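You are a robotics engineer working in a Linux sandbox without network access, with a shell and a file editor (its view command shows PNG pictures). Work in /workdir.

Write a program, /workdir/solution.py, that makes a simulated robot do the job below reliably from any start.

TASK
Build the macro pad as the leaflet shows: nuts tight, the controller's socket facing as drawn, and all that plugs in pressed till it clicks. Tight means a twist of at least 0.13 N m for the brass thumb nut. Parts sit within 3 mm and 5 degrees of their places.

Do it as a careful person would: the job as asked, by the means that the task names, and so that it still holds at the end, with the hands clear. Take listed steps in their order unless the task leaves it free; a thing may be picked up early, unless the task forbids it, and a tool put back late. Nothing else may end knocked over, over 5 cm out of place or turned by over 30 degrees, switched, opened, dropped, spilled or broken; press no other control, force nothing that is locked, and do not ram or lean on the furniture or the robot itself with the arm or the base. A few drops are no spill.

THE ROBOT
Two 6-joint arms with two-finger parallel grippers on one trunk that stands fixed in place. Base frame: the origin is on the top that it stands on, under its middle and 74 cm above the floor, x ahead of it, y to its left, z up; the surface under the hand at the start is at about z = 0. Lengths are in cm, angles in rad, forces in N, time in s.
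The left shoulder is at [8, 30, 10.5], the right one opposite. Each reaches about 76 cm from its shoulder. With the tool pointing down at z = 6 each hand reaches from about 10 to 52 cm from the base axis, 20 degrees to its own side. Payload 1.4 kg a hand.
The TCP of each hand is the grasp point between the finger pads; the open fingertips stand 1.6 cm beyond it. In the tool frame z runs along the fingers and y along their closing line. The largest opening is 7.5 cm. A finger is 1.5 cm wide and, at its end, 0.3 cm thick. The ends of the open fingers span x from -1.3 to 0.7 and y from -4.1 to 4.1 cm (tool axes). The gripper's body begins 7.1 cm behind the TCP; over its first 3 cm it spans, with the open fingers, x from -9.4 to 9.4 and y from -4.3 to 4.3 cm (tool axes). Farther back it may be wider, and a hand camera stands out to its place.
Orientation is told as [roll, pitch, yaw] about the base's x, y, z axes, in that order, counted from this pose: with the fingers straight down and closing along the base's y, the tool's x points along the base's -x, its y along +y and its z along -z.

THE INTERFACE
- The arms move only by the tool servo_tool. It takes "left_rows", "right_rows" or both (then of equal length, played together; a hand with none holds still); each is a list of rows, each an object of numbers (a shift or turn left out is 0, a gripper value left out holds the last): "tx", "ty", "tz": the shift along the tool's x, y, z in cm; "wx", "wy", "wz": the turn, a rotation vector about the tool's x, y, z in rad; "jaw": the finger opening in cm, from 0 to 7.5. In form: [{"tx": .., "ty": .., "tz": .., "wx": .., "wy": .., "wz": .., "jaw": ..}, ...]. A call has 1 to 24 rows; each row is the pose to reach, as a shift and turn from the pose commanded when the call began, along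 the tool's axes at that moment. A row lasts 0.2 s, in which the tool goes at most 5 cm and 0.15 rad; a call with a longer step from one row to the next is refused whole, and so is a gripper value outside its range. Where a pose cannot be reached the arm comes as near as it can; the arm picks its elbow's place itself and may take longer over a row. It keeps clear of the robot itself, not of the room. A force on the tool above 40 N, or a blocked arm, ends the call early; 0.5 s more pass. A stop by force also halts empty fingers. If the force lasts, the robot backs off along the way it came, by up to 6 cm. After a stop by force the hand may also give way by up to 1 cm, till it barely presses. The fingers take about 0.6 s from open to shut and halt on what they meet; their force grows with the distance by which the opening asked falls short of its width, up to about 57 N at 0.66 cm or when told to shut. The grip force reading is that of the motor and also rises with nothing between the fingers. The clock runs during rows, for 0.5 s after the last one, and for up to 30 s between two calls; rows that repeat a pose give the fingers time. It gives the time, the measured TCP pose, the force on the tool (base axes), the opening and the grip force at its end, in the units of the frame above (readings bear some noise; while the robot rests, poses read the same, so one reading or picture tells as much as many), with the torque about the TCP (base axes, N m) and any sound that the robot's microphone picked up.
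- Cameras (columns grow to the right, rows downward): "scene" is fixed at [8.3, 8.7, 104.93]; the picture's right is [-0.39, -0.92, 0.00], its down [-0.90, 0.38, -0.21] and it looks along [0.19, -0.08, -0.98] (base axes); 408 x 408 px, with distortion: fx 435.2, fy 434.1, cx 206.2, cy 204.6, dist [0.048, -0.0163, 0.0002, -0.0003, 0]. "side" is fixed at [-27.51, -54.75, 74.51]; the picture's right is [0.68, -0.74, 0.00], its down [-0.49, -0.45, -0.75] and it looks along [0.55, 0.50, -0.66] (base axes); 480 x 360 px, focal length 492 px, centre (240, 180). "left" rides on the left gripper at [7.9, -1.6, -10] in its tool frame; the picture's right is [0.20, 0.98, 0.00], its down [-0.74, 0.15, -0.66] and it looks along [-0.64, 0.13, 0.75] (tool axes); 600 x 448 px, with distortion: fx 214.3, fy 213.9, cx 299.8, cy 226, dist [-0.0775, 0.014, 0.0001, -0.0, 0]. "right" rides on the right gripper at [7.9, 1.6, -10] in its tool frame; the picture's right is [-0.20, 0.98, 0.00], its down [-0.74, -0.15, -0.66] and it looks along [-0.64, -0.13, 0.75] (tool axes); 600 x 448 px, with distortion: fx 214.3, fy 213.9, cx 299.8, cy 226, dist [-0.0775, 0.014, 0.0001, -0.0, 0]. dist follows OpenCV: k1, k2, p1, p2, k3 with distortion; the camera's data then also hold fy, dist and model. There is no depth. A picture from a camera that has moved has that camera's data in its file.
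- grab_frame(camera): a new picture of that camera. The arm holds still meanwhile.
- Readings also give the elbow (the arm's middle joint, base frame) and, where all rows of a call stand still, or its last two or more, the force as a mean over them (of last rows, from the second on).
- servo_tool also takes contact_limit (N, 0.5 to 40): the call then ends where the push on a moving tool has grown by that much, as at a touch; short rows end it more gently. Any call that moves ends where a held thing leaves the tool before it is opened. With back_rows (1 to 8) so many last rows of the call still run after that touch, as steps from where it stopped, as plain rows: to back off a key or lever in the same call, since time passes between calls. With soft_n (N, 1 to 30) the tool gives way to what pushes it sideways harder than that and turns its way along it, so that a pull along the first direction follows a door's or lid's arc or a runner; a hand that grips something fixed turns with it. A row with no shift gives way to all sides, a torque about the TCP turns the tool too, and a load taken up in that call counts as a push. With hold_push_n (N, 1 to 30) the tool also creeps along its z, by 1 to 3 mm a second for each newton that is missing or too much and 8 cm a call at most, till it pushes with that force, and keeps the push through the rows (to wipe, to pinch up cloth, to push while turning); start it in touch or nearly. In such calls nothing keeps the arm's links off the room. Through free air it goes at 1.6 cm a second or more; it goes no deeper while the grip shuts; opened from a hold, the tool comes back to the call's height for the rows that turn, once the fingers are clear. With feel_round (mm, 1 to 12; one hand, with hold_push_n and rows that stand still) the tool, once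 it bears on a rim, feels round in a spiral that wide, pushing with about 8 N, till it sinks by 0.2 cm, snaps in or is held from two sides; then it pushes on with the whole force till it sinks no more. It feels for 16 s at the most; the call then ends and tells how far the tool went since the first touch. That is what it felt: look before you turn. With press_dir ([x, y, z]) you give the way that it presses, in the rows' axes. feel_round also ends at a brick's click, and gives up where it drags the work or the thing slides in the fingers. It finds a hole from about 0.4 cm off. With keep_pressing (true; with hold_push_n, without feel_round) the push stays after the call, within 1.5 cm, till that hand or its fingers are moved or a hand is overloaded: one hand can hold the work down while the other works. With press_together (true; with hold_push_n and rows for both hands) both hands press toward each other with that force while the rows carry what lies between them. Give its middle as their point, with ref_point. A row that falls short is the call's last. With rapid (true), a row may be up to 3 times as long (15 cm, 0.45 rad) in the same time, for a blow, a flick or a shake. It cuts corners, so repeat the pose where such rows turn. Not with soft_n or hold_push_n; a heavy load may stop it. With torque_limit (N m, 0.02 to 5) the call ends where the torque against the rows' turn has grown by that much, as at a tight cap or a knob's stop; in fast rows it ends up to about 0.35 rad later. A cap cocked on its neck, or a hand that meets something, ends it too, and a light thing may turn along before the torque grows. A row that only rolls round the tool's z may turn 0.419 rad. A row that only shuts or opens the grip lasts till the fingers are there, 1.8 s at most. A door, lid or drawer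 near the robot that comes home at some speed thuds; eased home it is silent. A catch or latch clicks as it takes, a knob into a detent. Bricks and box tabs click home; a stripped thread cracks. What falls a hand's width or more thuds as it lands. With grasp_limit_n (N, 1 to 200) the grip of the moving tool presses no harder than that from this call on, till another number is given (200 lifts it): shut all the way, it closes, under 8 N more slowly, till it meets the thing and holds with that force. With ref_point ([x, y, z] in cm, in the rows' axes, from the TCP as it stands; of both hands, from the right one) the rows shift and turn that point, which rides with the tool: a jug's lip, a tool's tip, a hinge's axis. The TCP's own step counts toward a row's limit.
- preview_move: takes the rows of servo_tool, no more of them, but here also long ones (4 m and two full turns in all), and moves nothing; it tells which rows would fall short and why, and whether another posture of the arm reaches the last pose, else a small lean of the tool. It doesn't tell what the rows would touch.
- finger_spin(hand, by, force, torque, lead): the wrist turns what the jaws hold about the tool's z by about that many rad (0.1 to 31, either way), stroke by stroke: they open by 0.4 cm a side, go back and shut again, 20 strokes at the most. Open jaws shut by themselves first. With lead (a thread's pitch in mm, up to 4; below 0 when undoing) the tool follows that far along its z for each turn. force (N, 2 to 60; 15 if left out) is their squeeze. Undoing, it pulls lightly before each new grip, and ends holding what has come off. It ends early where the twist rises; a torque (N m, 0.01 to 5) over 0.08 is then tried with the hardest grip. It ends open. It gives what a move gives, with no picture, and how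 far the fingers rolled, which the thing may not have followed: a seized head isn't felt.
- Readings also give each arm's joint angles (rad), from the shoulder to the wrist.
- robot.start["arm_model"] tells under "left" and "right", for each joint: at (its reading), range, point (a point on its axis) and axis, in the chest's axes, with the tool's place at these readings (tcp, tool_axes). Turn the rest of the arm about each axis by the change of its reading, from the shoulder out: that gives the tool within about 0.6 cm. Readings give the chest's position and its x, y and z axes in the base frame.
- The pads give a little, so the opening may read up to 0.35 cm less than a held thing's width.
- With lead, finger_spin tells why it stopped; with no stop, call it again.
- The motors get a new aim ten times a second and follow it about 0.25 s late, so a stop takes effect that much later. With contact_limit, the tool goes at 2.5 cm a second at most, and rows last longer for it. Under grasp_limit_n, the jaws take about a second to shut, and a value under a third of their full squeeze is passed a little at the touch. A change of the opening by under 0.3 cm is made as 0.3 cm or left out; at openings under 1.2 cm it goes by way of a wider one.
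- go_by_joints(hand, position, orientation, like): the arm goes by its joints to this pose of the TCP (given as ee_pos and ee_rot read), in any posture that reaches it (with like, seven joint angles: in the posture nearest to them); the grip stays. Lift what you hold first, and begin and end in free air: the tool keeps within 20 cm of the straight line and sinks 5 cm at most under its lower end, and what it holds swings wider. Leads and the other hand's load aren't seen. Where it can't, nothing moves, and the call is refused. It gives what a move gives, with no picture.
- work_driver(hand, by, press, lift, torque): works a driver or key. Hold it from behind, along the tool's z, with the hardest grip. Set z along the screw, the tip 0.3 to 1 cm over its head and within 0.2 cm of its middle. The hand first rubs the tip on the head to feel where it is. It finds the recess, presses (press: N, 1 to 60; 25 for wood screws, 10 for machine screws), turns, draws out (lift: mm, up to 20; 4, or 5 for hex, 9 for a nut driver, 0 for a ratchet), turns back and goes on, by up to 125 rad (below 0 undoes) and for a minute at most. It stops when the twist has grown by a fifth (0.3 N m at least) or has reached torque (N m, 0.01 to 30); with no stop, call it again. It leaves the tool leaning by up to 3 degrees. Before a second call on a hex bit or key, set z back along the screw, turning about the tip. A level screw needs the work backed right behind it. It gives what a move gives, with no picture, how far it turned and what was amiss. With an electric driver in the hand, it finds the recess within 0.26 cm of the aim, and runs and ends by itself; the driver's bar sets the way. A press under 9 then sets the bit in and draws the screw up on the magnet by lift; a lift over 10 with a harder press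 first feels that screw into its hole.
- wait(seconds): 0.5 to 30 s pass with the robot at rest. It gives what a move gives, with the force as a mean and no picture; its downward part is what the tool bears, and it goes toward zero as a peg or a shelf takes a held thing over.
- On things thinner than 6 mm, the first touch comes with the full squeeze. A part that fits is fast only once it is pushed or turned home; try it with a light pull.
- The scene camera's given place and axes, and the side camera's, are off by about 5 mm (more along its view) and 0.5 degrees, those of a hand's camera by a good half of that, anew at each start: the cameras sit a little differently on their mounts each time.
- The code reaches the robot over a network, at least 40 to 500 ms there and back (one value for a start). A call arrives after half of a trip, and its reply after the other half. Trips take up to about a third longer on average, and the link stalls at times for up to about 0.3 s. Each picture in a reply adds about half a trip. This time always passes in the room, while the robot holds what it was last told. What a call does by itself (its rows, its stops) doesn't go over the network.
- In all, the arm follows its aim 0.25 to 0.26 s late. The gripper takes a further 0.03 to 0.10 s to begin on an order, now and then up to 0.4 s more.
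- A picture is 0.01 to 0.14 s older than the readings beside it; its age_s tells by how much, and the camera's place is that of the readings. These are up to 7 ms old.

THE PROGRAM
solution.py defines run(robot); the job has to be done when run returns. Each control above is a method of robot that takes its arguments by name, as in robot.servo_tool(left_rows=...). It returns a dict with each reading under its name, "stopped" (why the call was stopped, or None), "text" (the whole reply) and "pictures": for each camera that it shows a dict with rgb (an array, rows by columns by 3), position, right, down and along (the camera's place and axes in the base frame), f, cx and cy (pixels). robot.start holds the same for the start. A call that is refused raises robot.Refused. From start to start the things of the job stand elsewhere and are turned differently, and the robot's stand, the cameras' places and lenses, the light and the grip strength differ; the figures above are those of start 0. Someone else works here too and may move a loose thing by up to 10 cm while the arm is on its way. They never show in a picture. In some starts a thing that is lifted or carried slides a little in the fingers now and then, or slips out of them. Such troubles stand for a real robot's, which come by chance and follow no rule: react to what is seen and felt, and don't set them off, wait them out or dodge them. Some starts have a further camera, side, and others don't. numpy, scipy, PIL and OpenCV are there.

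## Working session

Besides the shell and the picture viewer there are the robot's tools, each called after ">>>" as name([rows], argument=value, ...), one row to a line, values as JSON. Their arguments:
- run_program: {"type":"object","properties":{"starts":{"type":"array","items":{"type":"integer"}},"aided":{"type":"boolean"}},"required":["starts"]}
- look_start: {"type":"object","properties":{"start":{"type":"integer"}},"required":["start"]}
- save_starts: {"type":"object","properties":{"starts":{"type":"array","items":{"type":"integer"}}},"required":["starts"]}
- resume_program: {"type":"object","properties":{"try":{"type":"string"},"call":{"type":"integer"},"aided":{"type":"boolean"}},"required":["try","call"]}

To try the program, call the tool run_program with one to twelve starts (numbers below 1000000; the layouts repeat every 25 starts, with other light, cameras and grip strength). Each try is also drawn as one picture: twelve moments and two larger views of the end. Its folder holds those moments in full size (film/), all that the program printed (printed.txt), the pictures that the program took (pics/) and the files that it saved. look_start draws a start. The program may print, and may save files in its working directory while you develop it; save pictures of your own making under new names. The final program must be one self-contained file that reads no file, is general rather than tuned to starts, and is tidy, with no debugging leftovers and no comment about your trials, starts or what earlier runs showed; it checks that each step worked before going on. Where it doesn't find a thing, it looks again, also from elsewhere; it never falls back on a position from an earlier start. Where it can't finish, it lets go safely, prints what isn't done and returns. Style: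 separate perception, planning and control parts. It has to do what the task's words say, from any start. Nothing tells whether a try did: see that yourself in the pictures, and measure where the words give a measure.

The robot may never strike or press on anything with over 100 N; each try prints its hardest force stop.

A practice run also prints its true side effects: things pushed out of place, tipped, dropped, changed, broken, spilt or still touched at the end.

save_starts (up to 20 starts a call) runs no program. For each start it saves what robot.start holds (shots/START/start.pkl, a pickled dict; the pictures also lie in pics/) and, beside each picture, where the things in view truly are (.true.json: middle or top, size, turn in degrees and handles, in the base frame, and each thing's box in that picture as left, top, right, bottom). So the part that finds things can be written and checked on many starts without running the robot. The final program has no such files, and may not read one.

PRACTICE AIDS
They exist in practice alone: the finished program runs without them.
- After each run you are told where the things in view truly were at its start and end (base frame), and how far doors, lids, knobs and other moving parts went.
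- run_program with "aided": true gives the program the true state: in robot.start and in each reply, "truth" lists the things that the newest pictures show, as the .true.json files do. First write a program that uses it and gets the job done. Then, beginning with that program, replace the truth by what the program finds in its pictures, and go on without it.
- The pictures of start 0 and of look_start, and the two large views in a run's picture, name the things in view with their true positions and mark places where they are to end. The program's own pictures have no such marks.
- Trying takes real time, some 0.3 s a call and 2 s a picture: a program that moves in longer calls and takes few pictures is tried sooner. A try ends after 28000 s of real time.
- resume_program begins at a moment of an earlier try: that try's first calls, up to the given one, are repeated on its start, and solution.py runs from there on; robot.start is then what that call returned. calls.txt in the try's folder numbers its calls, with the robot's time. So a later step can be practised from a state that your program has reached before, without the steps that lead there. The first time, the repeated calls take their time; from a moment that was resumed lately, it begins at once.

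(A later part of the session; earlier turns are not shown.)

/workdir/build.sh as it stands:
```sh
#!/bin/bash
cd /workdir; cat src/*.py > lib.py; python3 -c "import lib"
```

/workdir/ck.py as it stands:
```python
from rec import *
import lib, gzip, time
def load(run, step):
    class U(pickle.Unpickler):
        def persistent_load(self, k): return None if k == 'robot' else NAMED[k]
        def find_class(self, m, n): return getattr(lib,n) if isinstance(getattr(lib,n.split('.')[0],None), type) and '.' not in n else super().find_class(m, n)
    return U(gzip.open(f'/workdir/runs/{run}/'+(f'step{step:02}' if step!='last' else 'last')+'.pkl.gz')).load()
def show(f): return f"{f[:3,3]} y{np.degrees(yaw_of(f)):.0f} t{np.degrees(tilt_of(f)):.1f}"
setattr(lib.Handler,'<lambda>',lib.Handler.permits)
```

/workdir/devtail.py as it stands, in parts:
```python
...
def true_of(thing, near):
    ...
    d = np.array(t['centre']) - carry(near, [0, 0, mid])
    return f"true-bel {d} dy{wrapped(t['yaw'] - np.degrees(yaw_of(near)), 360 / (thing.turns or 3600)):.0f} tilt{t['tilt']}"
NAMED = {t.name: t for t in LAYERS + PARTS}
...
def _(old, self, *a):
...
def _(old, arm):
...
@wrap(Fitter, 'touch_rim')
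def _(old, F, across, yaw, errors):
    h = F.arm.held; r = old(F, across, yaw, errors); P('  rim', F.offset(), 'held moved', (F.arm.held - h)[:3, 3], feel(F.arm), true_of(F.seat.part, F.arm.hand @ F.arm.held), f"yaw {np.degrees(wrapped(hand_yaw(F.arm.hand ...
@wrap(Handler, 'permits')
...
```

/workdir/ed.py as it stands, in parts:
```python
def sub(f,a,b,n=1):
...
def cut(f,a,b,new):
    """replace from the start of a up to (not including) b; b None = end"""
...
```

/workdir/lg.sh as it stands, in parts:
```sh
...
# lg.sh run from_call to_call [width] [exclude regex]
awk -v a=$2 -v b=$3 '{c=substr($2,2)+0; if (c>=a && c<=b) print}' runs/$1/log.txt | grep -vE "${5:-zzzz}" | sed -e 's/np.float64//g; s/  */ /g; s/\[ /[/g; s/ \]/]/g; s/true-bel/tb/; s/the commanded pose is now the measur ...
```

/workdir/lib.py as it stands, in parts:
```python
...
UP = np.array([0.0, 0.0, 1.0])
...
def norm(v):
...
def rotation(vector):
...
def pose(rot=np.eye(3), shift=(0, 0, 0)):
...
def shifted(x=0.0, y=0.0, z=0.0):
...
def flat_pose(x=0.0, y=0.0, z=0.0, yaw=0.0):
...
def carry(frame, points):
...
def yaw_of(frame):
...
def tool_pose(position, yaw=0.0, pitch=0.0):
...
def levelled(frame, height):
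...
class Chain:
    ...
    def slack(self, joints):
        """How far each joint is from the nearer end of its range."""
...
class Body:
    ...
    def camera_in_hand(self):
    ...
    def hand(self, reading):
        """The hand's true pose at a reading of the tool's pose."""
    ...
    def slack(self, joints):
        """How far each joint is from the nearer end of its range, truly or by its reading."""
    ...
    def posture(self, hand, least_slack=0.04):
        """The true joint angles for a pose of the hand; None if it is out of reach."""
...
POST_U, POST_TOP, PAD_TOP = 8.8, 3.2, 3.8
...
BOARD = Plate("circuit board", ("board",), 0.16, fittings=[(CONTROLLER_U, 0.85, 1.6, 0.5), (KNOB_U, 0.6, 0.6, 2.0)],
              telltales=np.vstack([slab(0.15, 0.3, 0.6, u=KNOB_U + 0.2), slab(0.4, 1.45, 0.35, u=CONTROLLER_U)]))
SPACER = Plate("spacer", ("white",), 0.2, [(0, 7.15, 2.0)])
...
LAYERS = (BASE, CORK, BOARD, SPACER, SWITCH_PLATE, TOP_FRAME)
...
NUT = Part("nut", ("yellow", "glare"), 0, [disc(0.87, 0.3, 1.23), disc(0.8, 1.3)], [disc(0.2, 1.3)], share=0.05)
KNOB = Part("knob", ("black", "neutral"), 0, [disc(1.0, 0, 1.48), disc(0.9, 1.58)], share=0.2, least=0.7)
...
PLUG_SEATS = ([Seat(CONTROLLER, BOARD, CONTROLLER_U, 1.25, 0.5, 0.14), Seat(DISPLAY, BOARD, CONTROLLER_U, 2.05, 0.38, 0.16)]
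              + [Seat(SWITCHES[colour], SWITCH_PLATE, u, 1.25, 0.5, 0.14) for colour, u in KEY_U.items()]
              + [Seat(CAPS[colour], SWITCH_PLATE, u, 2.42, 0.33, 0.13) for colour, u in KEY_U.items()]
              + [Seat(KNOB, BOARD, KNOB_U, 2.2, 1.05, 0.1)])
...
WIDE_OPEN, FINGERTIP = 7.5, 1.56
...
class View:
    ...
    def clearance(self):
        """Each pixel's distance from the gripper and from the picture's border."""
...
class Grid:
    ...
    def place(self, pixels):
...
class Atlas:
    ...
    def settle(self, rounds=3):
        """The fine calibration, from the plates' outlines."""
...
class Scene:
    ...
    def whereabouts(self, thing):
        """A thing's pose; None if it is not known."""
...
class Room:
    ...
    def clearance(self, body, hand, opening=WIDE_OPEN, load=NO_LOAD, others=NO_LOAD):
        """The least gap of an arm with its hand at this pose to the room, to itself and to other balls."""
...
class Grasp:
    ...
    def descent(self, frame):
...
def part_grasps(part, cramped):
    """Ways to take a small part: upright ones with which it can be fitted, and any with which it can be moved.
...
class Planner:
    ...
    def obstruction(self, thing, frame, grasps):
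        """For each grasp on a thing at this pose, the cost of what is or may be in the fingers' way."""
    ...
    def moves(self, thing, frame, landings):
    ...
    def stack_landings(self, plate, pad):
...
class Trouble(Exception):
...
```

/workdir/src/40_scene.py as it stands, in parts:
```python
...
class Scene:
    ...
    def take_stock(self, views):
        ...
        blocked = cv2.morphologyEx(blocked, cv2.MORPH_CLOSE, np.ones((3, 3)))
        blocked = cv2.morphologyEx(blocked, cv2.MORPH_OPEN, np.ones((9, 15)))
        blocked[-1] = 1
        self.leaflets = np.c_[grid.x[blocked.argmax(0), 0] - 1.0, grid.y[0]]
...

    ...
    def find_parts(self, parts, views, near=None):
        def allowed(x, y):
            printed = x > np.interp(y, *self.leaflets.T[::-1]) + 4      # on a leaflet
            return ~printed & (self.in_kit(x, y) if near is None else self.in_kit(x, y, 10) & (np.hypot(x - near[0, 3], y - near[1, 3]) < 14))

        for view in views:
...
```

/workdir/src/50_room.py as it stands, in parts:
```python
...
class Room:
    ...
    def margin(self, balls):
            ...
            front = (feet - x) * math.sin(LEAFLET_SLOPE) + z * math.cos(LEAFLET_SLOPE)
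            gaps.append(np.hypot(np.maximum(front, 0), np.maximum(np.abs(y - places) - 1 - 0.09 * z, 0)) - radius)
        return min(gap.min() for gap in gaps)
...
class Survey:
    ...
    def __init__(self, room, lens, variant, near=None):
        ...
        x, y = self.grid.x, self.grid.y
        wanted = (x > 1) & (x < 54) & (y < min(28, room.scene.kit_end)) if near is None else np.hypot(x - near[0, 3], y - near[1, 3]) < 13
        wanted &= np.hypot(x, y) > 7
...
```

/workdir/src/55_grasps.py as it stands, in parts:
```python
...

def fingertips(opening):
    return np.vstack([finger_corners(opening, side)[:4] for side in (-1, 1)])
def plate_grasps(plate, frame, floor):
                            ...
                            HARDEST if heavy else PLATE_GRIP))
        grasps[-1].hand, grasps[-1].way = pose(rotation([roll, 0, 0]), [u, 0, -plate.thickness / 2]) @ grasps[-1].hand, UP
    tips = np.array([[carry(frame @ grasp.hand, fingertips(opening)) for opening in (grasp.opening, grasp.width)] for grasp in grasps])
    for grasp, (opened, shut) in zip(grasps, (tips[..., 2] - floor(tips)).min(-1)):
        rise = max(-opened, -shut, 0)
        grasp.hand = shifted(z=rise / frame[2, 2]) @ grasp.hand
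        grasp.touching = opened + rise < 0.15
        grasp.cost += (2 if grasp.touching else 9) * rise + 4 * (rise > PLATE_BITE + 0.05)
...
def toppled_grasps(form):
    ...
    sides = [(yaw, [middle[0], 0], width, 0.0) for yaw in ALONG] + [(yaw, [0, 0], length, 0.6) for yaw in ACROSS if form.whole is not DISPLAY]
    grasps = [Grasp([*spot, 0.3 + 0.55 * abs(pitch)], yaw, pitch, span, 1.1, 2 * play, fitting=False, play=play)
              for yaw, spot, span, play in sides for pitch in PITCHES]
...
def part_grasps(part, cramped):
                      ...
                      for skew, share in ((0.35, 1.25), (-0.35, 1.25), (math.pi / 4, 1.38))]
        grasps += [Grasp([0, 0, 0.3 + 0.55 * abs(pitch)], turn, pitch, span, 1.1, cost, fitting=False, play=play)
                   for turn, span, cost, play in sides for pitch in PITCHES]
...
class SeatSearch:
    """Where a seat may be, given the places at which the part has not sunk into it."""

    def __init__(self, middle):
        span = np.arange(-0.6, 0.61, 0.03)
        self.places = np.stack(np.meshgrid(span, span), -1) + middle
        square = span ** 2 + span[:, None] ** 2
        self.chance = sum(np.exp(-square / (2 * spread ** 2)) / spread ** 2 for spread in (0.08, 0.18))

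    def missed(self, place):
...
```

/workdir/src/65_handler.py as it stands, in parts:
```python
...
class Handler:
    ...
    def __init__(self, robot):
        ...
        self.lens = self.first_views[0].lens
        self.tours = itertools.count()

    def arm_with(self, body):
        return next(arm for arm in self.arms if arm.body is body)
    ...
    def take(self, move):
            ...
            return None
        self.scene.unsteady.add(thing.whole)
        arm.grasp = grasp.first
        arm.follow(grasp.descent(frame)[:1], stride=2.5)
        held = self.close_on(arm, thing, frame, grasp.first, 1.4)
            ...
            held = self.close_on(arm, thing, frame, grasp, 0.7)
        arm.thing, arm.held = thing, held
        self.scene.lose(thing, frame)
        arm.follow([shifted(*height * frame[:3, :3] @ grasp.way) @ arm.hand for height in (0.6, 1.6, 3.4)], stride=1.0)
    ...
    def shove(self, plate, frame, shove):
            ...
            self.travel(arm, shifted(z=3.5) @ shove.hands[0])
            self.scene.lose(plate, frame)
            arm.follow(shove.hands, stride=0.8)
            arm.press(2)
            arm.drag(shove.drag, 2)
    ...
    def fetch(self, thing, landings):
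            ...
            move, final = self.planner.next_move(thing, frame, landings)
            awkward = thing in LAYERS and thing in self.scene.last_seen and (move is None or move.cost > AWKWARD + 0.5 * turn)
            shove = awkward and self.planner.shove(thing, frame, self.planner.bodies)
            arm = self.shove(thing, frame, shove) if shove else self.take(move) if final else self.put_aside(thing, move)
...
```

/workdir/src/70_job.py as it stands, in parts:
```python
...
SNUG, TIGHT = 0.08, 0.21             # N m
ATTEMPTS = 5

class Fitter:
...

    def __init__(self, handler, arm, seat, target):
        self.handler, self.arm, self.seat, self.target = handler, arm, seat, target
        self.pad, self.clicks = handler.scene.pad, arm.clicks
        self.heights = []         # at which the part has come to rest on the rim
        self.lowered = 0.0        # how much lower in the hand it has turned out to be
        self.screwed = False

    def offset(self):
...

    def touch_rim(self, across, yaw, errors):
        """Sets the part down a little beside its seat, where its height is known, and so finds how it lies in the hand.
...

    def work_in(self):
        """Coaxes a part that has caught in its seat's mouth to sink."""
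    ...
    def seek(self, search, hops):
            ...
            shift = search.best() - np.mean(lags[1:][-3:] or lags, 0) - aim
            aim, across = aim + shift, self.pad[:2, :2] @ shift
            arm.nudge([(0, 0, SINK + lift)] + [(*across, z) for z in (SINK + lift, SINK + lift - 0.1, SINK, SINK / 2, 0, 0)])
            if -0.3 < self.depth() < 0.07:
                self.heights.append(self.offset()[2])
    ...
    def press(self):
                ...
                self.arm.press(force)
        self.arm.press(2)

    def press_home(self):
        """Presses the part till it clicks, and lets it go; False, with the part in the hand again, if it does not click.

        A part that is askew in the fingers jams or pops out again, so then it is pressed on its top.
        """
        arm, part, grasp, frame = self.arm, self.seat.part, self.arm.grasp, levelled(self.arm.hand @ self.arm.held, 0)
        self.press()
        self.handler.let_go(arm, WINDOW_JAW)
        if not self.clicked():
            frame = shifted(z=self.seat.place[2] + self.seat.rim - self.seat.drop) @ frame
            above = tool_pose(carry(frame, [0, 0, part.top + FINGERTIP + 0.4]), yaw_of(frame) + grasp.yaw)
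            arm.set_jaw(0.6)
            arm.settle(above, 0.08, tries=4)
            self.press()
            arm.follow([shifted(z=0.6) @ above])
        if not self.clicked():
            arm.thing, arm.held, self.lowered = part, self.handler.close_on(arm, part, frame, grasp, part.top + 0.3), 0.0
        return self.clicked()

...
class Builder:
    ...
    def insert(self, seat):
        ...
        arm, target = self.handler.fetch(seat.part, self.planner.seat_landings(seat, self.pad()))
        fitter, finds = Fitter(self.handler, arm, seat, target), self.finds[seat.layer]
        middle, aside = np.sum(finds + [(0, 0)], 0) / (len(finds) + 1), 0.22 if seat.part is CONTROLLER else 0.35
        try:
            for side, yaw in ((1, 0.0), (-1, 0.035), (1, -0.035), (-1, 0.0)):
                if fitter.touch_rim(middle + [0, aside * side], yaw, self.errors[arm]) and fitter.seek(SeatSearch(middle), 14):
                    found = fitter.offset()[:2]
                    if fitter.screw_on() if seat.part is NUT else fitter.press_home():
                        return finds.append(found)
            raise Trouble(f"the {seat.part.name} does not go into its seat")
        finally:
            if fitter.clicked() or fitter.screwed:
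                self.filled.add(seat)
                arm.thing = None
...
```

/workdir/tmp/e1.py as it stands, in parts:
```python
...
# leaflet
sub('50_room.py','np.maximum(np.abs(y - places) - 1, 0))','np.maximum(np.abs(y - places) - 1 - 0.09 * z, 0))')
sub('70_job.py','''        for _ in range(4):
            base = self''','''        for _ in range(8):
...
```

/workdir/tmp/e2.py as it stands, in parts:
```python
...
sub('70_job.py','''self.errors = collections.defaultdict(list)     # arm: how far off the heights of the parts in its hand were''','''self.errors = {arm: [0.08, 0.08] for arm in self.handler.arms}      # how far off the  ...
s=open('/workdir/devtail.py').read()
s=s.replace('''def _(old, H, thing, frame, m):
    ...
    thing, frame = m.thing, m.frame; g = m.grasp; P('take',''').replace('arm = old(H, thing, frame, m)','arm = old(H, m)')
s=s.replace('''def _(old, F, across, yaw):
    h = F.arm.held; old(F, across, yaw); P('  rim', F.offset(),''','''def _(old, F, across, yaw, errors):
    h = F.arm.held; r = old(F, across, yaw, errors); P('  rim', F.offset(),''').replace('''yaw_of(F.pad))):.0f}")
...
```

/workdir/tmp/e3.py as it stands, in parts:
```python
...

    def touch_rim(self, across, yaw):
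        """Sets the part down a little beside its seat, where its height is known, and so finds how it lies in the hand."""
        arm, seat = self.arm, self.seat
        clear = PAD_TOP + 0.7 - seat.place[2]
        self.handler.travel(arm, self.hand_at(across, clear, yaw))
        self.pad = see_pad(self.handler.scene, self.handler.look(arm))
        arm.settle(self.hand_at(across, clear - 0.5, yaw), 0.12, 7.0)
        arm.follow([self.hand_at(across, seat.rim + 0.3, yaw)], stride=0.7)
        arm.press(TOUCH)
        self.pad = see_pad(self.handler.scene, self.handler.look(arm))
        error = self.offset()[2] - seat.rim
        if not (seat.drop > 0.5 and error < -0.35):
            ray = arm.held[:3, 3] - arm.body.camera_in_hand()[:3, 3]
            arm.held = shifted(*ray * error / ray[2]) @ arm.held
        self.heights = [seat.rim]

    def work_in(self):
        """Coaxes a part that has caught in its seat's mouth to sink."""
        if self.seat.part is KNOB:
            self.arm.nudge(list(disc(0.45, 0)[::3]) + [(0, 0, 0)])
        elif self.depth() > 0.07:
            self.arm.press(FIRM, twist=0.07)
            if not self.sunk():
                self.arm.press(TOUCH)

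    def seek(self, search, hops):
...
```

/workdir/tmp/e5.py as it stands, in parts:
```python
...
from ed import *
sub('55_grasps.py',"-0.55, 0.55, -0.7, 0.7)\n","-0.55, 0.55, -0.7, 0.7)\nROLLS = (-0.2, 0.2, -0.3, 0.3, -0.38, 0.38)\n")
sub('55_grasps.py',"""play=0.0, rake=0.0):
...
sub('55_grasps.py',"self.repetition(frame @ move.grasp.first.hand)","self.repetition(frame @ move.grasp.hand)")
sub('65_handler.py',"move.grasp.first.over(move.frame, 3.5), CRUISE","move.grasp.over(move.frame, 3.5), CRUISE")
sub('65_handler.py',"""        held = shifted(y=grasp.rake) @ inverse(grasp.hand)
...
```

```bash
cd /workdir && cat ed.py && python3 - <<'E'
from ed import *
# plates: approach along the upright for rolled grasps
sub('55_grasps.py','''        grasps[-1].hand, grasps[-1].way = pose(rotation([roll, 0, 0]), [u, 0, -plate.thickness / 2]) @ grasps[-1].hand, UP
''','''        upright = pose(rotation([roll, 0, 0]), [u, 0, -plate.thickness / 2])
        grasps[-1].hand, grasps[-1].way = upright @ grasps[-1].hand, upright[:3, 2]
''')
sub('55_grasps.py','''        grasp.hand = shifted(z=rise / frame[2, 2]) @ grasp.hand
''','''        grasp.hand = shifted(*rise * grasp.way / (frame[2, :3] @ grasp.way)) @ grasp.hand
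''')
# deeper bite
sub('55_grasps.py','''def fingertips(opening):''','''def leaning_tips(yaw, pitch, spot=(0, 0)):
    """Where the fingertips of a leaning hand end to hold a small part at a spot: clear of the table, and a little past it."""
    return np.r_[spot + 0.6 * tool_pose([0, 0, 0], yaw, pitch)[:2, 2], 0.3 + 0.55 * abs(pitch)]


def fingertips(opening):''')
sub('55_grasps.py','''Grasp([*spot, 0.3 + 0.55 * abs(pitch)], yaw, pitch, span''','''Grasp(leaning_tips(yaw, pitch, spot), yaw, pitch, span''')
sub('55_grasps.py','''Grasp([0, 0, 0.3 + 0.55 * abs(pitch)], turn, pitch, span''','''Grasp(leaning_tips(turn, pitch), turn, pitch, span''')
sub('50_room.py','np.abs(y - places) - 1 - 0.09 * z','np.abs(y - places) - 0.4 - 0.09 * z')
sub('50_room.py','(y < min(28, room.scene.kit_end))','(y < min(31, room.scene.kit_end + 7))')
sub('40_scene.py','''            return ~printed & (self.in_kit(x, y) if near is None else self.in_kit(x, y, 10) & (np.hypot(x - near[0, 3], y - near[1, 3]) < 14))
''','''            return ~printed & self.in_kit(x, y, 10) & (near is None or np.hypot(x - near[0, 3], y - near[1, 3]) < 14)
''')
# misses
sub('65_handler.py','''        self.tours = itertools.count()
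''','''        self.tours = itertools.count()
        self.misses = collections.Counter()      # thing: how often in a row the fingers have failed to get it
''')
sub('65_handler.py','''        self.scene.unsteady.add(thing.whole)
''','''        self.scene.unsteady.add(thing.whole)
        self.misses[thing] += 1
''')
sub('65_handler.py','''        arm.thing, arm.held = thing, held
''','''        arm.thing, arm.held, self.misses[thing] = thing, held, 0
''')
sub('65_handler.py','''            self.scene.lose(plate, frame)
''','''            self.scene.lose(plate, frame)
            self.misses[plate] = 0
''')
sub('65_handler.py','''            awkward = thing in LAYERS and thing in self.scene.last_seen and (move is None or move.cost > AWKWARD + 0.5 * turn)
''','''            disturbed = thing in LAYERS and (thing in self.scene.last_seen or self.misses[thing] > 1)
            awkward = disturbed and (move is None or move.cost + self.misses[thing] > AWKWARD + 0.5 * turn)
''')
# search with hints
sub('55_grasps.py','''    """Where a seat may be, given the places at which the part has not sunk into it."""

    def __init__(self, middle):
        span = np.arange(-0.6, 0.61, 0.03)
        self.places = np.stack(np.meshgrid(span, span), -1) + middle
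        square = span ** 2 + span[:, None] ** 2
        self.chance = sum(np.exp(-square / (2 * spread ** 2)) / spread ** 2 for spread in (0.08, 0.18))
''','''    """Where a seat may be, given the places at which the part has dipped before and those at which it has not sunk."""

    def __init__(self, middle, dips):
        span = np.arange(-0.7, 0.71, 0.03)
        self.places = np.stack(np.meshgrid(span, span), -1) + middle
        guesses = [(middle, 0.08), (middle, 0.18)] + [(dip, 0.07) for dip in dips]
        self.chance = sum(np.exp(-((self.places - place) ** 2).sum(-1) / (2 * spread ** 2)) / spread ** 2 for place, spread in guesses)
''')
# fitter
sub('70_job.py','ATTEMPTS = 5','ATTEMPTS = 7')
sub('70_job.py','''    def __init__(self, handler, arm, seat, target):
        self.handler, self.arm, self.seat, self.target = handler, arm, seat, target
        self.pad, self.clicks = handler.scene.pad, arm.clicks
        self.heights = []         # at which the part has come to rest on the rim
        self.lowered = 0.0        # how much lower in the hand it has turned out to be
        self.screwed = False
''','''    def __init__(self, handler, arm, seat, target, usual):
        self.handler, self.arm, self.seat, self.target = handler, arm, seat, target
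        self.pad, self.clicks = handler.scene.pad, arm.clicks
        self.errors = [usual]     # how much lower in the hand parts usually are than they look, and this one at each touch
        self.lowered = 0.0        # how much of that has been allowed for
        self.heights = []         # at which the part has come to rest on the rim
        self.dips = []            # places at which it has stood lower
        self.screwed = False
''')
cut('70_job.py','    def touch_rim(','    def work_in(','''    def touch_rim(self, across, yaw):
        """Sets the part down a little beside its seat, where its height is known, and so finds how it lies in the hand.

        False if the height leaves it in doubt what the part stands on.
        """
        arm, seat = self.arm, self.seat
        clear = PAD_TOP + 0.7 - seat.place[2]
        self.handler.travel(arm, self.hand_at(across, clear, yaw))
        self.pad = see_pad(self.handler.scene, self.handler.look(arm))
        arm.settle(self.hand_at(across, clear - 0.5, yaw), 0.12, 7.0)
        arm.follow([self.hand_at(across, seat.rim + 0.3, yaw)], stride=0.7)
        arm.press(TOUCH)
        self.pad = see_pad(self.handler.scene, self.handler.look(arm))
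        error = self.offset()[2] - seat.rim + self.lowered
        expected = min(self.errors, key=lambda earlier: abs(earlier - error))
        dipped, perched = -0.42 < error - expected < -0.17, error - expected > 0.35
        self.dips += [self.offset()[:2]] * int(dipped)
        self.errors += [error] * int(not perched)
        lower = (error if -0.17 <= error - expected < 0.19 else expected) - self.lowered
        ray = arm.held[:3, 3] - arm.body.camera_in_hand()[:3, 3]
        arm.held = shifted(*ray * lower / ray[2]) @ arm.held
        self.heights, self.lowered = [seat.rim], self.lowered + lower
        return self.clicked() or not (dipped or perched)

''')
sub('70_job.py','if -0.3 < self.depth() < 0.07:','if -0.42 < self.depth() < 0.07:')
sub('70_job.py','''        self.arm.press(2)

    def press_home(self):
        """Presses the part till it clicks, and lets it go; False, with the part in the hand again, if it does not click.

        A part that is askew in the fingers jams or pops out again, so then it is pressed on its top.
        """
        arm, part, grasp, frame = self.arm, self.seat.part, self.arm.grasp, levelled(self.arm.hand @ self.arm.held, 0)
        self.press()
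        self.handler.let_go(arm, WINDOW_JAW)
        if not self.clicked():
            frame = shifted(z=self.seat.place[2] + self.seat.rim - self.seat.drop) @ frame
            above = tool_pose(carry(frame, [0, 0, part.top + FINGERTIP + 0.4]), yaw_of(frame) + grasp.yaw)
            arm.set_jaw(0.6)
''','''        self.arm.press(2)
        self.arm.nudge([(0, 0, SINK)])

    def press_home(self):
        """Presses the part till it clicks, and lets it go; False, with the part in the hand, if it does not click.

        A part that is askew in the fingers jams or pops out again, so if it has sunk at this place twice it is pressed on its top.
        """
        arm, part, grasp, frame = self.arm, self.seat.part, self.arm.grasp, levelled(self.arm.hand @ self.arm.held, 0)
        self.dips.append(self.offset()[:2])
        self.press()
        if not self.clicked() and all(norm(dip - self.dips[-1]) > 0.25 for dip in self.dips[:-1]):
            return False
        self.handler.let_go(arm, WINDOW_JAW)
        if not self.clicked():
            frame = shifted(z=self.seat.place[2] + self.seat.rim - self.seat.drop) @ frame
            above = tool_pose(carry(frame, [0, 0, part.top + FINGERTIP + 0.4]), yaw_of(frame) + grasp.yaw)
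            arm.settle(shifted(z=1.2) @ above, 0.3)
            arm.set_jaw(0.6)
''')
sub('70_job.py','''        fitter, finds = Fitter(self.handler, arm, seat, target), self.finds[seat.layer]
''','''        fitter, finds = Fitter(self.handler, arm, seat, target, np.median(self.errors[arm][-7:])), self.finds[seat.layer]
''')
sub('70_job.py','''        try:
            for side, yaw in ((1, 0.0), (-1, 0.035), (1, -0.035), (-1, 0.0)):
                if fitter.touch_rim(middle + [0, aside * side], yaw, self.errors[arm]) and fitter.seek(SeatSearch(middle), 14):
                    found = fitter.offset()[:2]
                    if fitter.screw_on() if seat.part is NUT else fitter.press_home():
                        return finds.append(found)
            raise Trouble(f"the {seat.part.name} does not go into its seat")
        finally:
''','''        yaws = [0.0, 0.035, -0.035, 0.0]
        try:
            for side in (1, -1) * 4:
                if yaws and fitter.touch_rim(middle + [0, aside * side], yaws[0]):
                    sunk, found = fitter.seek(SeatSearch(middle, fitter.dips), 14), fitter.offset()[:2]
                    if not sunk:
                        del yaws[0]
                    elif fitter.screw_on() if seat.part is NUT else fitter.press_home():
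                        return finds.append(found)
            raise Trouble(f"the {seat.part.name} does not go into its seat")
        finally:
            self.errors[arm] += fitter.errors[1:2]
''')
import re
s=open('devtail.py').read()
s=s.replace('def _(old, F, across, yaw, errors):\n    h = F.arm.held; r = old(F, across, yaw, errors)','def _(old, F, across, yaw):\n    h = F.arm.held; r = old(F, across, yaw)').replace('f"err {errors[-1]:.2f}"','"err", np.array(F.errors)')
open('devtail.py','w').write(s)
E
./build.sh; cat tmp/t1.py; grep -h -B1 -A3 "home False" runs/059*/log.txt | sed -e 's/np.float64//g; s/  */ /g; s/\[ /[/g; s/ \]/]/g; s/true-bel/tb/' | grep -E "home|TOP" | cut -c1-150
```

```text
def sub(f,a,b,n=1):
    f='/workdir/src/'+f; s=open(f).read(); assert s.count(a)>=1,(f,a); open(f,'w').write(s.replace(a,b) if n==0 else s.replace(a,b,n))
def cut(f,a,b,new):
    """replace from the start of a up to (not including) b; b None = end"""
    f='/workdir/src/'+f; s=open(f).read(); i=s.index(a); j=s.index(b,i+1) if b else len(s); open(f,'w').write(s[:i]+new+s[j:])
import sys; sys.path.insert(0,'/workdir')
from ck import *
for s in (0,1,2,4,6,9,10,13,16,17,21,23):
    B=load(f'042_start{s}',1); P=B.planner; P.barred=[]; P.permits=lambda m: True; S=B.scene
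    t=time.time(); out=[]
    for part in PARTS:
        for f in S.sure_finds(part):
            if P.foot_distance(f.frame)<CRAMPED:
                m=P.outward(f.part,f.frame); out.append(f"{part.name} {f.frame[:2,3].round(1)} -> "+(f"{m.body.side} {m.cost:.1f} {m.target[:2,3]}" if m else 'None'))
                if m: S.lose(part,f.frame); S.finds.append(Find(part,1.,m.target))
    b=S.whereabouts(BASE); m=P.resiting(b)
    print(s, out, 'base', show(b), '->', m and show(m.target), f"{time.time()-t:.1f}s")
 872.3 c550 home False [-0.07 0.51 0.15] w2.89 gf50.1 F[0.0, -2.5, 9.1] tb [-0. 0.02 0.18] dy0 tilt0
 886.0 c561 TOP False [0.06 0.51 0.64] w2.47 gf54.0 F[-0.5, -3.0, 9.3] tb [-0.04 0. -0.32] dy0 tilt2
 908.5 c582 home False [0.31 -0.47 0.] w2.89 gf49.7 F[0.0, -2.5, 9.0] tb [-0.09 0.04 0.34] dy-0 tilt1
 921.7 c593 TOP False [0.63 -0.48 1.35] w0.84 gf18.0 F[-0.8, -2.3, 12.0] tb [-0.51 0.39 -0.6] dy-1 tilt50
 964.5 c552 home False [0.16 0.01 0.04] w2.88 gf49.4 F[-1.2, 2.2, 8.4] tb [-0.04 0.03 0.24] dy-1 tilt4
 977.1 c561 TOP False [0.5 -0.02 0.82] w2.48 gf52.9 F[0.3, 1.9, 9.8] tb [-0. 0.16 -0.35] dy-1 tilt2
1019.7 c592 home False [0.19 0.05 0.13] w2.9 gf48.3 F[-2.5, 0.9, 10.1] tb [-0.05 0.04 0.17] dy-0 tilt3
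1032.3 c601 TOP False [0.36 0.08 0.99] w2.48 gf53.4 F[0.0, 0.8, 9.9] tb [-0.09 0.12 -0.48] dy-0 tilt1
 921.6 c581 home False [0.22 -0.07 -0.01] w2.83 gf55.5 F[-2.3, 1.1, 8.9] tb [-0.04 -0.1 0.33] dy-0 tilt8
 932.4 c591 TOP True [0.23 -0.05 0.61] w0.67 gf0.0 F[-0.5, -0.7, 7.3] tb [-0.02 -0.1 -0.39] dy1 tilt1
 869.4 c552 home False [0.18 0.12 -0.01] w2.88 gf49.9 F[-2.3, 2.2, 10.7] tb [-0.22 0.1 0.36] dy-1 tilt2
 886.1 c563 TOP False [0.48 0.09 0.45] w2.8 gf52.9 F[1.0, -1.9, 11.8] tb [-0.2 0.1 0.21] dy0 tilt13
 898.9 c576 TROUBLE the fingers have missed the display ['<module>', 'attempt', 'insert', 'press_home', 'close_on']
 962.3 c555 home False [0.1 0.11 0.02] w2.85 gf53.6 F[-0.3, 0.5, 11.2] tb [-0.04 0.02 0.14] dy1 tilt6
 973.5 c563 TOP True [0.1 0.07 0.64] w0.49 gf0.2 F[-0.5, 0.9, 7.6] tb [-0. 0.02 -0.49] dy-1 tilt0
1110.0 c624 home False [-0.16 0.22 0.21] w1.4 gf59.1 F[-1.2, -1.6, 5.5] tb [0.07 0.06 0.34] dy0 tilt3
1125.2 c635 TOP False [-0.01 0.2 0.96] w0.61 gf0.1 F[-3.2, -1.3, 7.2] tb [0.2 0.23 -0.61] dy0 tilt23
1191.8 c677 home False [0.01 0.03 0.13] w1.48 gf58.8 F[-4.0, -1.5, 4.9] tb [0.11 0.1 0.35] dy1 tilt32
1206.8 c688 TOP False [0.15 -0.15 0.85] w0.54 gf0.1 F[-2.2, -0.3, 7.0] tb [0.21 -0.11 -0.47] dy-2 tilt24
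 810.0 c555 home False [0.16 0.01 0.13] w2.88 gf50.4 F[-0.3, -0.9, 3.1] tb [-0.03 0.07 0.15] dy0 tilt1
 818.9 c563 TOP True [0.32 -0.03 0.73] w0.54 gf0.1 F[-1.8, -0.3, 6.3] tb [0.09 -0.14 -0.55] dy0 tilt0
```

```bash
cd /workdir && for f in runs/059*/log.txt runs/046*/log.txt runs/042*/log.txt; do awk '/===== 12/{f=1} /===== 14/{f=0} f' $f | grep -E "home|seek|rim|===== 13" | sed -e 's/np.float64//g; s/  */ /g; s/\[ /[/g; s/ \]/]/g; s/true-bel/tb/; s/ gf[0-9.]*//; s/held moved \[[^]]*\] w[0-9.]* F\[[^]]*\]//; s/^ *[0-9.]* c[0-9]* *//; s/===== 13.*/--/' | awk '{printf "%s | ", $0} END {if (NR) print ""}' | sed 's/.*home True \(\[[^]]*\]\).*-- | /C \1 /' | cut -c1-330; done
```

```text
C [0.04 -0.06 -0.07] rim [-0.15 0.43 0.38]  tb [0.1 -0.07 0.09] dy0 tilt1 yaw -180 True err 0.11 | seek True 3 [0.16 0.05 0.37] [-0.05 0.13 0.36] [-0. -0.11 0.16] | home True [-0.04 -0.12 -0.02] w2.88 F[-0.2, 0.3, 6.7] tb [0.25 -0.08 0.19] dy0 tilt1 | 
C [-0.11 -0.07 0.01] rim [-0.06 0.42 0.38]  tb [-0.03 -0.09 0.06] dy-0 tilt5 yaw 0 True err -0.10 | seek True 1 [-0.02 0.02 0.19] | home True [-0.03 -0.01 0.06] w2.86 F[-1.3, 2.1, 4.3] tb [-0.06 -0.02 0.09] dy-0 tilt5 | 
C [0.06 0.03 0.01] rim [0.02 0.5 0.18]  tb [-0.1 -0. 0.14] dy0 tilt2 yaw -0 True err -0.13 | seek True 0 | home False [-0.07 0.51 0.15] w2.89 F[0.0, -2.5, 9.1] tb [-0. 0.02 0.18] dy0 tilt0 | rim [0.39 -0.48 0.07]  tb [-0.17 0.02 0.28] dy-0 tilt1 yaw 2 True err -0.26 | seek True 0 | home False [0.31 -0.47 0.] w2.89 F[0.0, -2.5, 9
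C [0.08 -0.06 -0.05] rim [0.02 0.49 0.38]  tb [-0.13 0.1 0.1] dy-0 tilt4 yaw -0 True err 0.05 | seek True 2 [-0.19 0.07 0.37] [0.19 -0.08 0.14] | home False [0.16 0.01 0.04] w2.88 F[-1.2, 2.2, 8.4] tb [-0.04 0.03 0.24] dy-1 tilt4 | rim [0.15 -0.45 0.38]  tb [-0.06 0.11 0.12] dy-0 tilt1 yaw 2 True err -0.05 | seek True 7 [0.08 -0
C [0.07 -0.11 -0.02] rim [-0.08 0.39 0.38]  tb [0.04 0. 0.24] dy1 tilt9 yaw -180 True err 0.09 | seek True 3 [-0.06 0.04 0.38] [0.05 -0.14 0.36] [0.24 -0.08 0.12] | home False [0.22 -0.07 -0.01] w2.83 F[-2.3, 1.1, 8.9] tb [-0.04 -0.1 0.33] dy-0 tilt8 | 
C [0.08 -0.02 0.02] rim [0.11 0.33 0.38]  tb [-0.15 0.15 0.17] dy0 tilt3 yaw 0 True err 0.09 | seek True 4 [-0.11 0.08 0.39] [0.08 0. 0.38] [0.03 -0.03 0.38] [0.18 0.05 0.14] | home False [0.18 0.12 -0.01] w2.88 F[-2.3, 2.2, 10.7] tb [-0.22 0.1 0.36] dy-1 tilt2 | TROUBLE the fingers have missed the display ['<module>', 'attempt'
C [0.02 0. 0.01] rim [0.15 0.38 0.38]  tb [0.09 -0.13 0.17] dy-1 tilt7 yaw -180 True err -0.05 | seek True 1 [0.04 0.02 0.18] | home False [0.1 0.11 0.02] w2.85 F[-0.3, 0.5, 11.2] tb [-0.04 0.02 0.14] dy1 tilt6 | 
C [-0.03 -0.12 -0.01] rim [-0.16 0.19 0.38]  tb [0.04 0.02 0.1] dy0 tilt1 yaw -180 True err 0.03 | seek True 1 [-0.1 -0.11 0.17] | home True [-0.11 -0.1 0.05] w2.88 F[0.8, -2.1, 3.5] tb [0.04 -0.07 0.12] dy-1 tilt1 | 
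C [0.03 -0.04 -0.04] rim [0.01 0.32 0.38]  tb [-0.04 0.01 0.1] dy0 tilt0 yaw 0 True err 0.06 | seek True 8 [0.01 0.05 0.36] [-0.01 -0.08 0.38] [0.06 -0.13 0.37] [0.1 -0.01 0.37] [-0.06 -0.01 0.38] [0.02 0.21 0.37] [-0.13 -0.08 0.37] [0.26 0.01 0.16] | home False [0.16 0.01 0.13] w2.88 F[-0.3, -0.9, 3.1] tb [-0.03 0.07 0.15] dy0 
C [0.01 0.13 0.22] rim [-0.03 0.36 0.38]  tb [-0.26 0.26 0.15] dy-1 tilt2 yaw 180 True err 0.09 | seek True 1 [0.03 0.05 0.21] | home True [0.02 0.02 0.07] w2.89 F[0.5, -2.4, 6.2] tb [-0.3 0.21 0.16] dy-1 tilt2 | 
C [0.15 0.13 -0.01] rim [-0.11 0.49 0.38]  tb [0.33 0.21 0.25] dy-0 tilt2 yaw 180 True err 0.12 | seek True 6 [0.18 0.22 0.41] [-0.03 0.05 0.39] [0.12 0.03 0.4] [0.02 0.1 0.37] [0.13 0.03 0.4] [-0.03 -0.11 0.19] | home True [-0.05 -0.14 0.04] w2.88 F[-0.4, -1.0, 6.6] tb [0.17 0.18 0.28] dy0 tilt3 | 
C [0.02 0.06 0.03] rim [-0.3 0.57 0.38]  tb [-0.01 -0.08 0.09] dy-1 tilt3 yaw -180 True err 0.07 | seek True 2 [0.06 0.14 0.4] [-0.1 -0.07 0.17] | home True [-0.07 0.01 0.04] w2.89 F[-1.6, 0.3, 5.2] tb [-0.03 -0.08 0.14] dy-1 tilt2 | 
C [-0.05 0.04 -0.09] rim [-0.12 0.25 0.38]  tb [0.31 0.07 0.05] dy-0 tilt2 yaw -180 True err -0.08 | seek True 1 [-0.1 -0.03 0.18] | home True [-0.05 -0.03 0.05] w2.86 F[0.1, 0.2, 8.6] tb [0.27 0. 0.08] dy-0 tilt3 | 
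C [-0.01 -0.01 0.] rim [-0.17 0.44 0.38]  tb [0.19 -0.2 0.16] dy-0 tilt1 yaw -180 True err 0.14 | seek True 2 [0.09 0.05 0.4] [-0.1 0. 0.16] | home True [-0.05 0.1 0.] w2.88 F[-1.6, 1.1, 6.4] tb [0.12 -0.15 0.24] dy-0 tilt0 | 
C [-0. 0.05 0.02] rim [-0.09 0.41 0.38]  tb [-0.01 -0.1 0.11] dy-0 tilt6 yaw -180 True err -0.02 | seek True 3 [0.13 0.05 0.37] [-0.13 0.22 0.37] [-0.08 -0.02 0.09] | home True [-0.07 0.04 -0.07] w2.86 F[-1.5, 1.9, 8.7] tb [-0.03 -0.07 0.27] dy-0 tilt5 | 
C [0.03 -0.03 -0.02] rim [0.19 0.31 0.38]  tb [-0.06 0.07 0.08] dy-0 tilt0 yaw -0 True err 0.07 | seek True 3 [0.05 0.13 0.39] [0.07 -0.08 0.38] [0.02 -0.13 0.16] | home False [0.03 -0.09 0.1] w2.88 F[-1.2, 1.1, 11.5] tb [-0.04 0.07 0.16] dy-0 tilt2 | 
C [-0.09 0.05 0.02] rim [-0.2 0.46 0.38]  tb [-0.12 0.19 -0.01] dy-1 tilt3 yaw 0 True err -0.17 | seek True 1 [-0.12 -0.02 0.19] | home True [-0.13 -0.02 0.07] w2.87 F[-1.2, -1.2, 5.8] tb [-0.04 0.25 0.] dy-1 tilt4 | 
C [-0.01 -0.12 0.13] rim [-0.42 0.22 0.38]  tb [0.03 -0.22 0.14] dy-1 tilt4 yaw -180 True err 0.13 | seek True 7 [0.06 0.08 0.38] [0.05 -0.16 0.35] [-0.1 -0.19 0.31] [-0.2 -0.16 0.3] W0.26 [-0.09 -0.12 0.26] W0.23 | home False [-0.09 -0.14 0.2] w2.89 F[-0.4, -2.9, 10.5] tb [-0.04 -0.17 0.32] dy-0 tilt4 | rim [-0.21 -0.46 0.38]  
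C [0.03 -0.12 -0.02] rim [0.15 0.03 0.15]  tb [-0. -0.15 0.26] dy1 tilt3 yaw 0 True err -0.15 | seek True 0 | home True [0.08 0.09 0.05] w2.89 F[0.4, 1.7, 4.7] tb [0.05 -0.08 0.26] dy1 tilt3 | 
C [0.02 -0.09 -0.07] rim [0.2 0.15 0.38]  tb [0.12 0.27 0.2] dy-0 tilt4 yaw -0 True err 0.13 | seek True 9 [0.01 -0. 0.37] [-0.1 -0.14 0.37] [0.06 -0.02 0.37] [-0. -0.1 0.36] [0.08 -0.18 0.37] [-0.07 -0.09 0.36] [-0.1 -0.04 0.35] [-0.04 0.04 0.36] [0.17 -0.07 0.15] | home True [0.15 0.04 -0.08] w2.88 F[-1.5, 1.1, 6.6] tb [0.02 0
C [-0.03 -0.09 -0.07] rim [0.03 0.42 0.38]  tb [0.3 0.01 0.06] dy-0 tilt0 yaw -180 True err 0.00 | seek True 1 [0.07 -0.05 0.2] | home True [0.1 -0.08 0.02] w2.87 F[0.5, 1.1, 6.2] tb [0.3 -0.02 0.12] dy-0 tilt0 | 
C [-0.07 0.04 -0.04] rim [-0.02 0.44 0.38]  tb [-0.12 -0.09 0.01] dy1 tilt10 yaw -0 | seek True 2 [-0.06 -0.05 0.27] W0.21 | home False [-0.21 -0.01 0.18] w2.85 F[0.2, -2.5, 8.3] tb [0.05 -0.08 0.01] dy-0 tilt11 | 
C [0.08 -0.06 -0.01] rim [-0.41 0.09 0.38]  tb [-0.17 0.24 0.15] dy0 tilt8 yaw 180 | seek True 7 [0.09 -0.02 0.41] [0.06 -0.14 0.4] [0.13 -0.14 0.41] [0.17 -0.09 0.4] [0.08 -0.14 0.42] [-0.07 -0.2 0.3] W0.27 | home False [0.02 -0.21 0.3] w2.85 F[-3.3, -0.4, 5.3] tb [-0.25 0.11 0.03] dy0 tilt11 | rim [-0.24 -0.55 0.38]  tb [-0.25
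C [0.08 -0.12 -0.02] rim [0.08 0.26 0.38]  tb [0.03 -0.16 0.08] dy0 tilt2 yaw -180 | seek True 3 [0.01 0.06 0.37] [0.05 -0.1 0.25] W0.19 | home False [0.05 -0.02 0.12] w2.88 F[-1.1, -2.2, 9.1] tb [0.03 -0.07 0.14] dy-0 tilt4 | 
C [-0.09 0.01 -0.01] rim [-0.04 0.37 0.38]  tb [-0.12 -0.01 0.06] dy2 tilt1 yaw -0 | seek True 2 [-0.09 -0.05 0.36] [0.01 0.03 0.14] | home False [-0.08 0.07 0.11] w2.91 F[-1.0, 3.5, 7.9] tb [-0.04 0.06 0.13] dy3 tilt3 | 
C [0. 0.05 -0.01] rim [-0.01 0.28 0.38]  tb [0.2 0.05 0.08] dy-1 tilt2 yaw 0 | seek True 4 [-0.09 -0.09 0.39] [-0.01 0.08 0.39] [0.08 -0.08 0.35] [0.11 0.12 0.16] | home False [0.07 0.13 0.11] w2.88 F[-0.7, 0.7, 6.5] tb [0.24 0.09 0.14] dy-0 tilt2 | 
C [0.09 0.24 -0.01] rim [0.18 0.39 0.38]  tb [-0.01 -0.03 0.3] dy0 tilt0 yaw 0 | seek True 10 [0.06 0.19 0.41] [0.02 0.05 0.41] [0.15 0.08 0.38] [-0. 0.15 0.42] [-0.11 0.09 0.4] [0.02 -0.01 0.4] [0.14 0.25 0.41] [-0.04 0.27 0.42] [0.12 -0.01 0.39] [0.36 0.07 0.27] | home False [0.29 0.13 0.22] w2.9 F[1.4, -1.8, 7.9] tb [-0.05 -0
C [0.22 -0.05 0.] rim [0.1 0.35 0.38]  tb [0.02 -0.04 0.1] dy1 tilt3 yaw -180 | seek True 4 [0.17 -0.05 0.4] [0.12 0.03 0.41] [-0.13 0.05 0.43] [0.02 -0.24 0.21] | home False [0.07 -0.15 0.13] w2.89 F[-2.4, 0.7, 6.9] tb [0.04 0.07 0.16] dy0 tilt2 | 
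C [-0.01 0.15 0.4] rim [0.2 0.35 0.38]  tb [-0.17 0.32 0.24] dy-1 tilt2 yaw 0 | seek False 14 [-0.04 0.09 0.38] [0.07 -0. 0.38] [0.04 0.05 0.38] [0.02 -0.07 0.41] [-0.14 0.16 0.41] [-0.02 0.16 0.38] [-0.1 0.02 0.39] [0.15 0.17 0.39] [-0.13 -0.05 0.39] [-0.07 0.27 0.39] [0.17 -0.02 0.4] [-0.25 0.3 0.38] [-0.13 0.06 0.41] [-0.02 0
C [0.12 0.02 -0.03] rim [0.07 0.39 0.38]  tb [0.01 -0.14 0.16] dy0 tilt2 yaw -180 | seek True 3 [0.05 0.07 0.39] [0.14 -0.02 0.38] [-0.02 -0.03 0.14] | home True [-0.02 -0.02 -0.03] w2.88 F[-0.6, 0.7, 6.6] tb [0.12 -0.16 0.27] dy-0 tilt1 | 
C [-0.05 0.03 -0.01] rim [-0.37 0.54 0.38]  tb [0.32 -0.17 0.13] dy-0 tilt4 yaw -180 | seek True 1 [-0.09 -0.06 0.19] | home False [-0.04 0.02 0.08] w2.87 F[-0.9, 0.6, 9.1] tb [0.24 -0.04 0.23] dy0 tilt3 | 
```

```bash
cd /workdir && python3 - <<'E'
from ed import *
sub('70_job.py','''            aim, across = aim + shift, self.pad[:2, :2] @ shift
''','''            aim, across, before = aim + shift, self.pad[:2, :2] @ shift, self.offset()[2]
''')
sub('70_job.py','''            if -0.42 < self.depth() < 0.07:
''','''            if before - self.offset()[2] > 0.7 * self.seat.drop:
                self.dips.append(self.offset()[:2])
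            if -0.42 < self.depth() < 0.07:
''')
sub('70_job.py','''so if it has sunk at this place twice it is pressed on its top.''','''so one that has dipped here before is pressed on its top.''')
E
./build.sh && cat > tmp/t4.py <<'E'
import sys; sys.path.insert(0,'/workdir')
from ck import *
for run,step,plate in (('059_start42',4,SPACER),('059_start45',3,BOARD)):
    B=load(run,step); P=B.planner; P.permits=lambda m: True; S=B.scene; f=S.whereabouts(plate)
    m,final=P.next_move(plate,f,P.stack_landings(plate,S.pad)); print(show(f),final,m.cost,[show(h) for h in m.grasp.descent(f)])
    ms=list(P.moves(plate,f,any_landing)); c=P.obstruction(plate,f,[m.grasp for m in ms])
    for m,o in sorted(zip(ms,c),key=lambda p:p[0].cost+p[1])[:6]: print('   ',round(m.cost,1),round(m.grasp.cost,1),round(o,1),m.grasp.width,show(f@m.grasp.hand))
B=load('059_start51',22); P=B.planner; P.permits=lambda m: True; S=B.scene
for pos in ((50.4,-65.4),(51.3,-64.8)):
    f=flat_pose(*pos,0,0); m,final=P.next_move(KNOB,f,P.seat_landings(PLUG_SEATS[-1],S.pad)); print(m and (m.cost,show(f@m.grasp.hand)))
E
python3 tmp/t4.py
```

```text
[ 42.41 -62.32   0.86] y92 t14.5 True 3.7128631974878106 ['[ 42.39 -62.24   4.25] y92 t168.3', '[ 42.39 -62.24   3.05] y92 t168.3', '[ 42.39 -62.25   1.65] y92 t168.3']
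    3.7 3.7 0.0 5.37057096927908 [ 42.39 -62.25   1.65] y92 t168.3
    4.5 4.2 0.0 5.37057096927908 [ 42.44 -63.85   1.65] y92 t168.3
    4.2 4.2 1.7 5.37057096927908 [ 42.33 -60.65   1.65] y92 t168.3
    6.1 5.7 0.1 5.37057096927908 [ 42.43 -63.69   1.58] y92 t139.6
    7.4 7.4 0.0 5.55 [ 42.83 -61.75   2.52] y101 t145.4
    7.9 7.9 0.0 5.55 [ 42.78 -60.15   2.52] y101 t145.4
[ 25.12 -73.93   0.82] y-176 t15.4 True 4.507006092677444 ['[ 25.13 -73.91   4.16] y4 t179.9', '[ 25.12 -73.91   2.96] y4 t179.9', '[ 25.12 -73.91   1.56] y4 t179.9']
    4.1 3.1 0.4 5.34984855486163 [ 25.12 -73.91   1.56] y4 t179.9
    4.2 3.6 0.4 5.34984855486163 [ 23.52 -74.01   1.56] y-176 t179.9
    4.4 3.6 0.4 5.34984855486163 [ 26.72 -73.81   1.56] y4 t179.9
    4.5 4.1 0.4 5.34984855486163 [ 21.93 -74.11   1.56] y-176 t179.9
    4.8 4.1 0.2 5.34984855486163 [ 28.31 -73.7    1.56] y4 t179.9
    4.6 3.6 0.4 5.34984855486163 [ 23.52 -74.01   1.56] y4 t179.9
None
None
```

```bash
cd /workdir && python3 - <<'E'
from ed import *
sub('40_scene.py','''        blocked = cv2.morphologyEx(blocked, cv2.MORPH_OPEN, np.ones((9, 15)))
''','''        blocked = cv2.dilate(cv2.erode(blocked, np.ones((9, 17))), np.ones((9, 15)))
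''')
E
./build.sh && cat > tmp/t4.py <<'E'
import sys; sys.path.insert(0,'/workdir')
from ck import *
B=load('059_start51',22); P=B.planner; P.permits=lambda m: True; S=B.scene
S.leaflets[10,0]=62; S.leaflets[11,0]=56
for pos in ((50.4,-65.4),(51.3,-64.8)):
    f=flat_pose(*pos,0,0); m,final=P.next_move(KNOB,f,P.seat_landings(PLUG_SEATS[-1],S.pad)); print(m and (m.cost,show(f@m.grasp.hand)))
    body=P.bodies[0]; out=[]
    for g in part_grasps(KNOB,False):
        h=f@g.hand; j=body.posture(h)
        if j is not None: out.append((round(P.room.clearance(body,h,g.opening),2),round(P.room.clearance(body,shifted(*3.5*g.way)@h,g.opening),2),round(body.slack(j).min(),2),round(np.degrees(g.yaw)),g.way[:2].round(2).tolist()))
    [print('  ',o) for o in sorted(out,key=lambda o:-min(o[:2]))[:6]]
E
python3 tmp/t4.py | sed 's/np.float64//g'
```

```text
((3.876708938193201), '[ 49.8  -65.56   1.88] y-165 t139.9')
   ((0.72), (4.4), (0.51), 15, [-0.81, -0.22])
   ((0.31), (3.89), (0.8), 0, [-0.84, -0.0])
   ((0.15), (3.19), (0.51), 0, [-0.61, -0.0])
   ((-0.04), (3.33), (0.98), -15, [-0.81, 0.22])
   ((-0.11), (2.66), (0.67), -15, [-0.59, 0.16])
   ((-0.15), (2.08), (0.74), -30, [-0.53, 0.31])
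None
   ((-0.27), (3.46), (0.51), 15, [-0.81, -0.22])
   ((-0.69), (3.02), (0.81), 0, [-0.84, -0.0])
   ((-0.84), (2.3), (0.5), 0, [-0.61, -0.0])
   ((-0.9), (1.91), (1.06), -30, [-0.73, 0.42])
   ((-0.92), (1.84), (0.66), -15, [-0.59, 0.16])
   ((-0.96), (1.29), (0.73), -30, [-0.53, 0.31])
```

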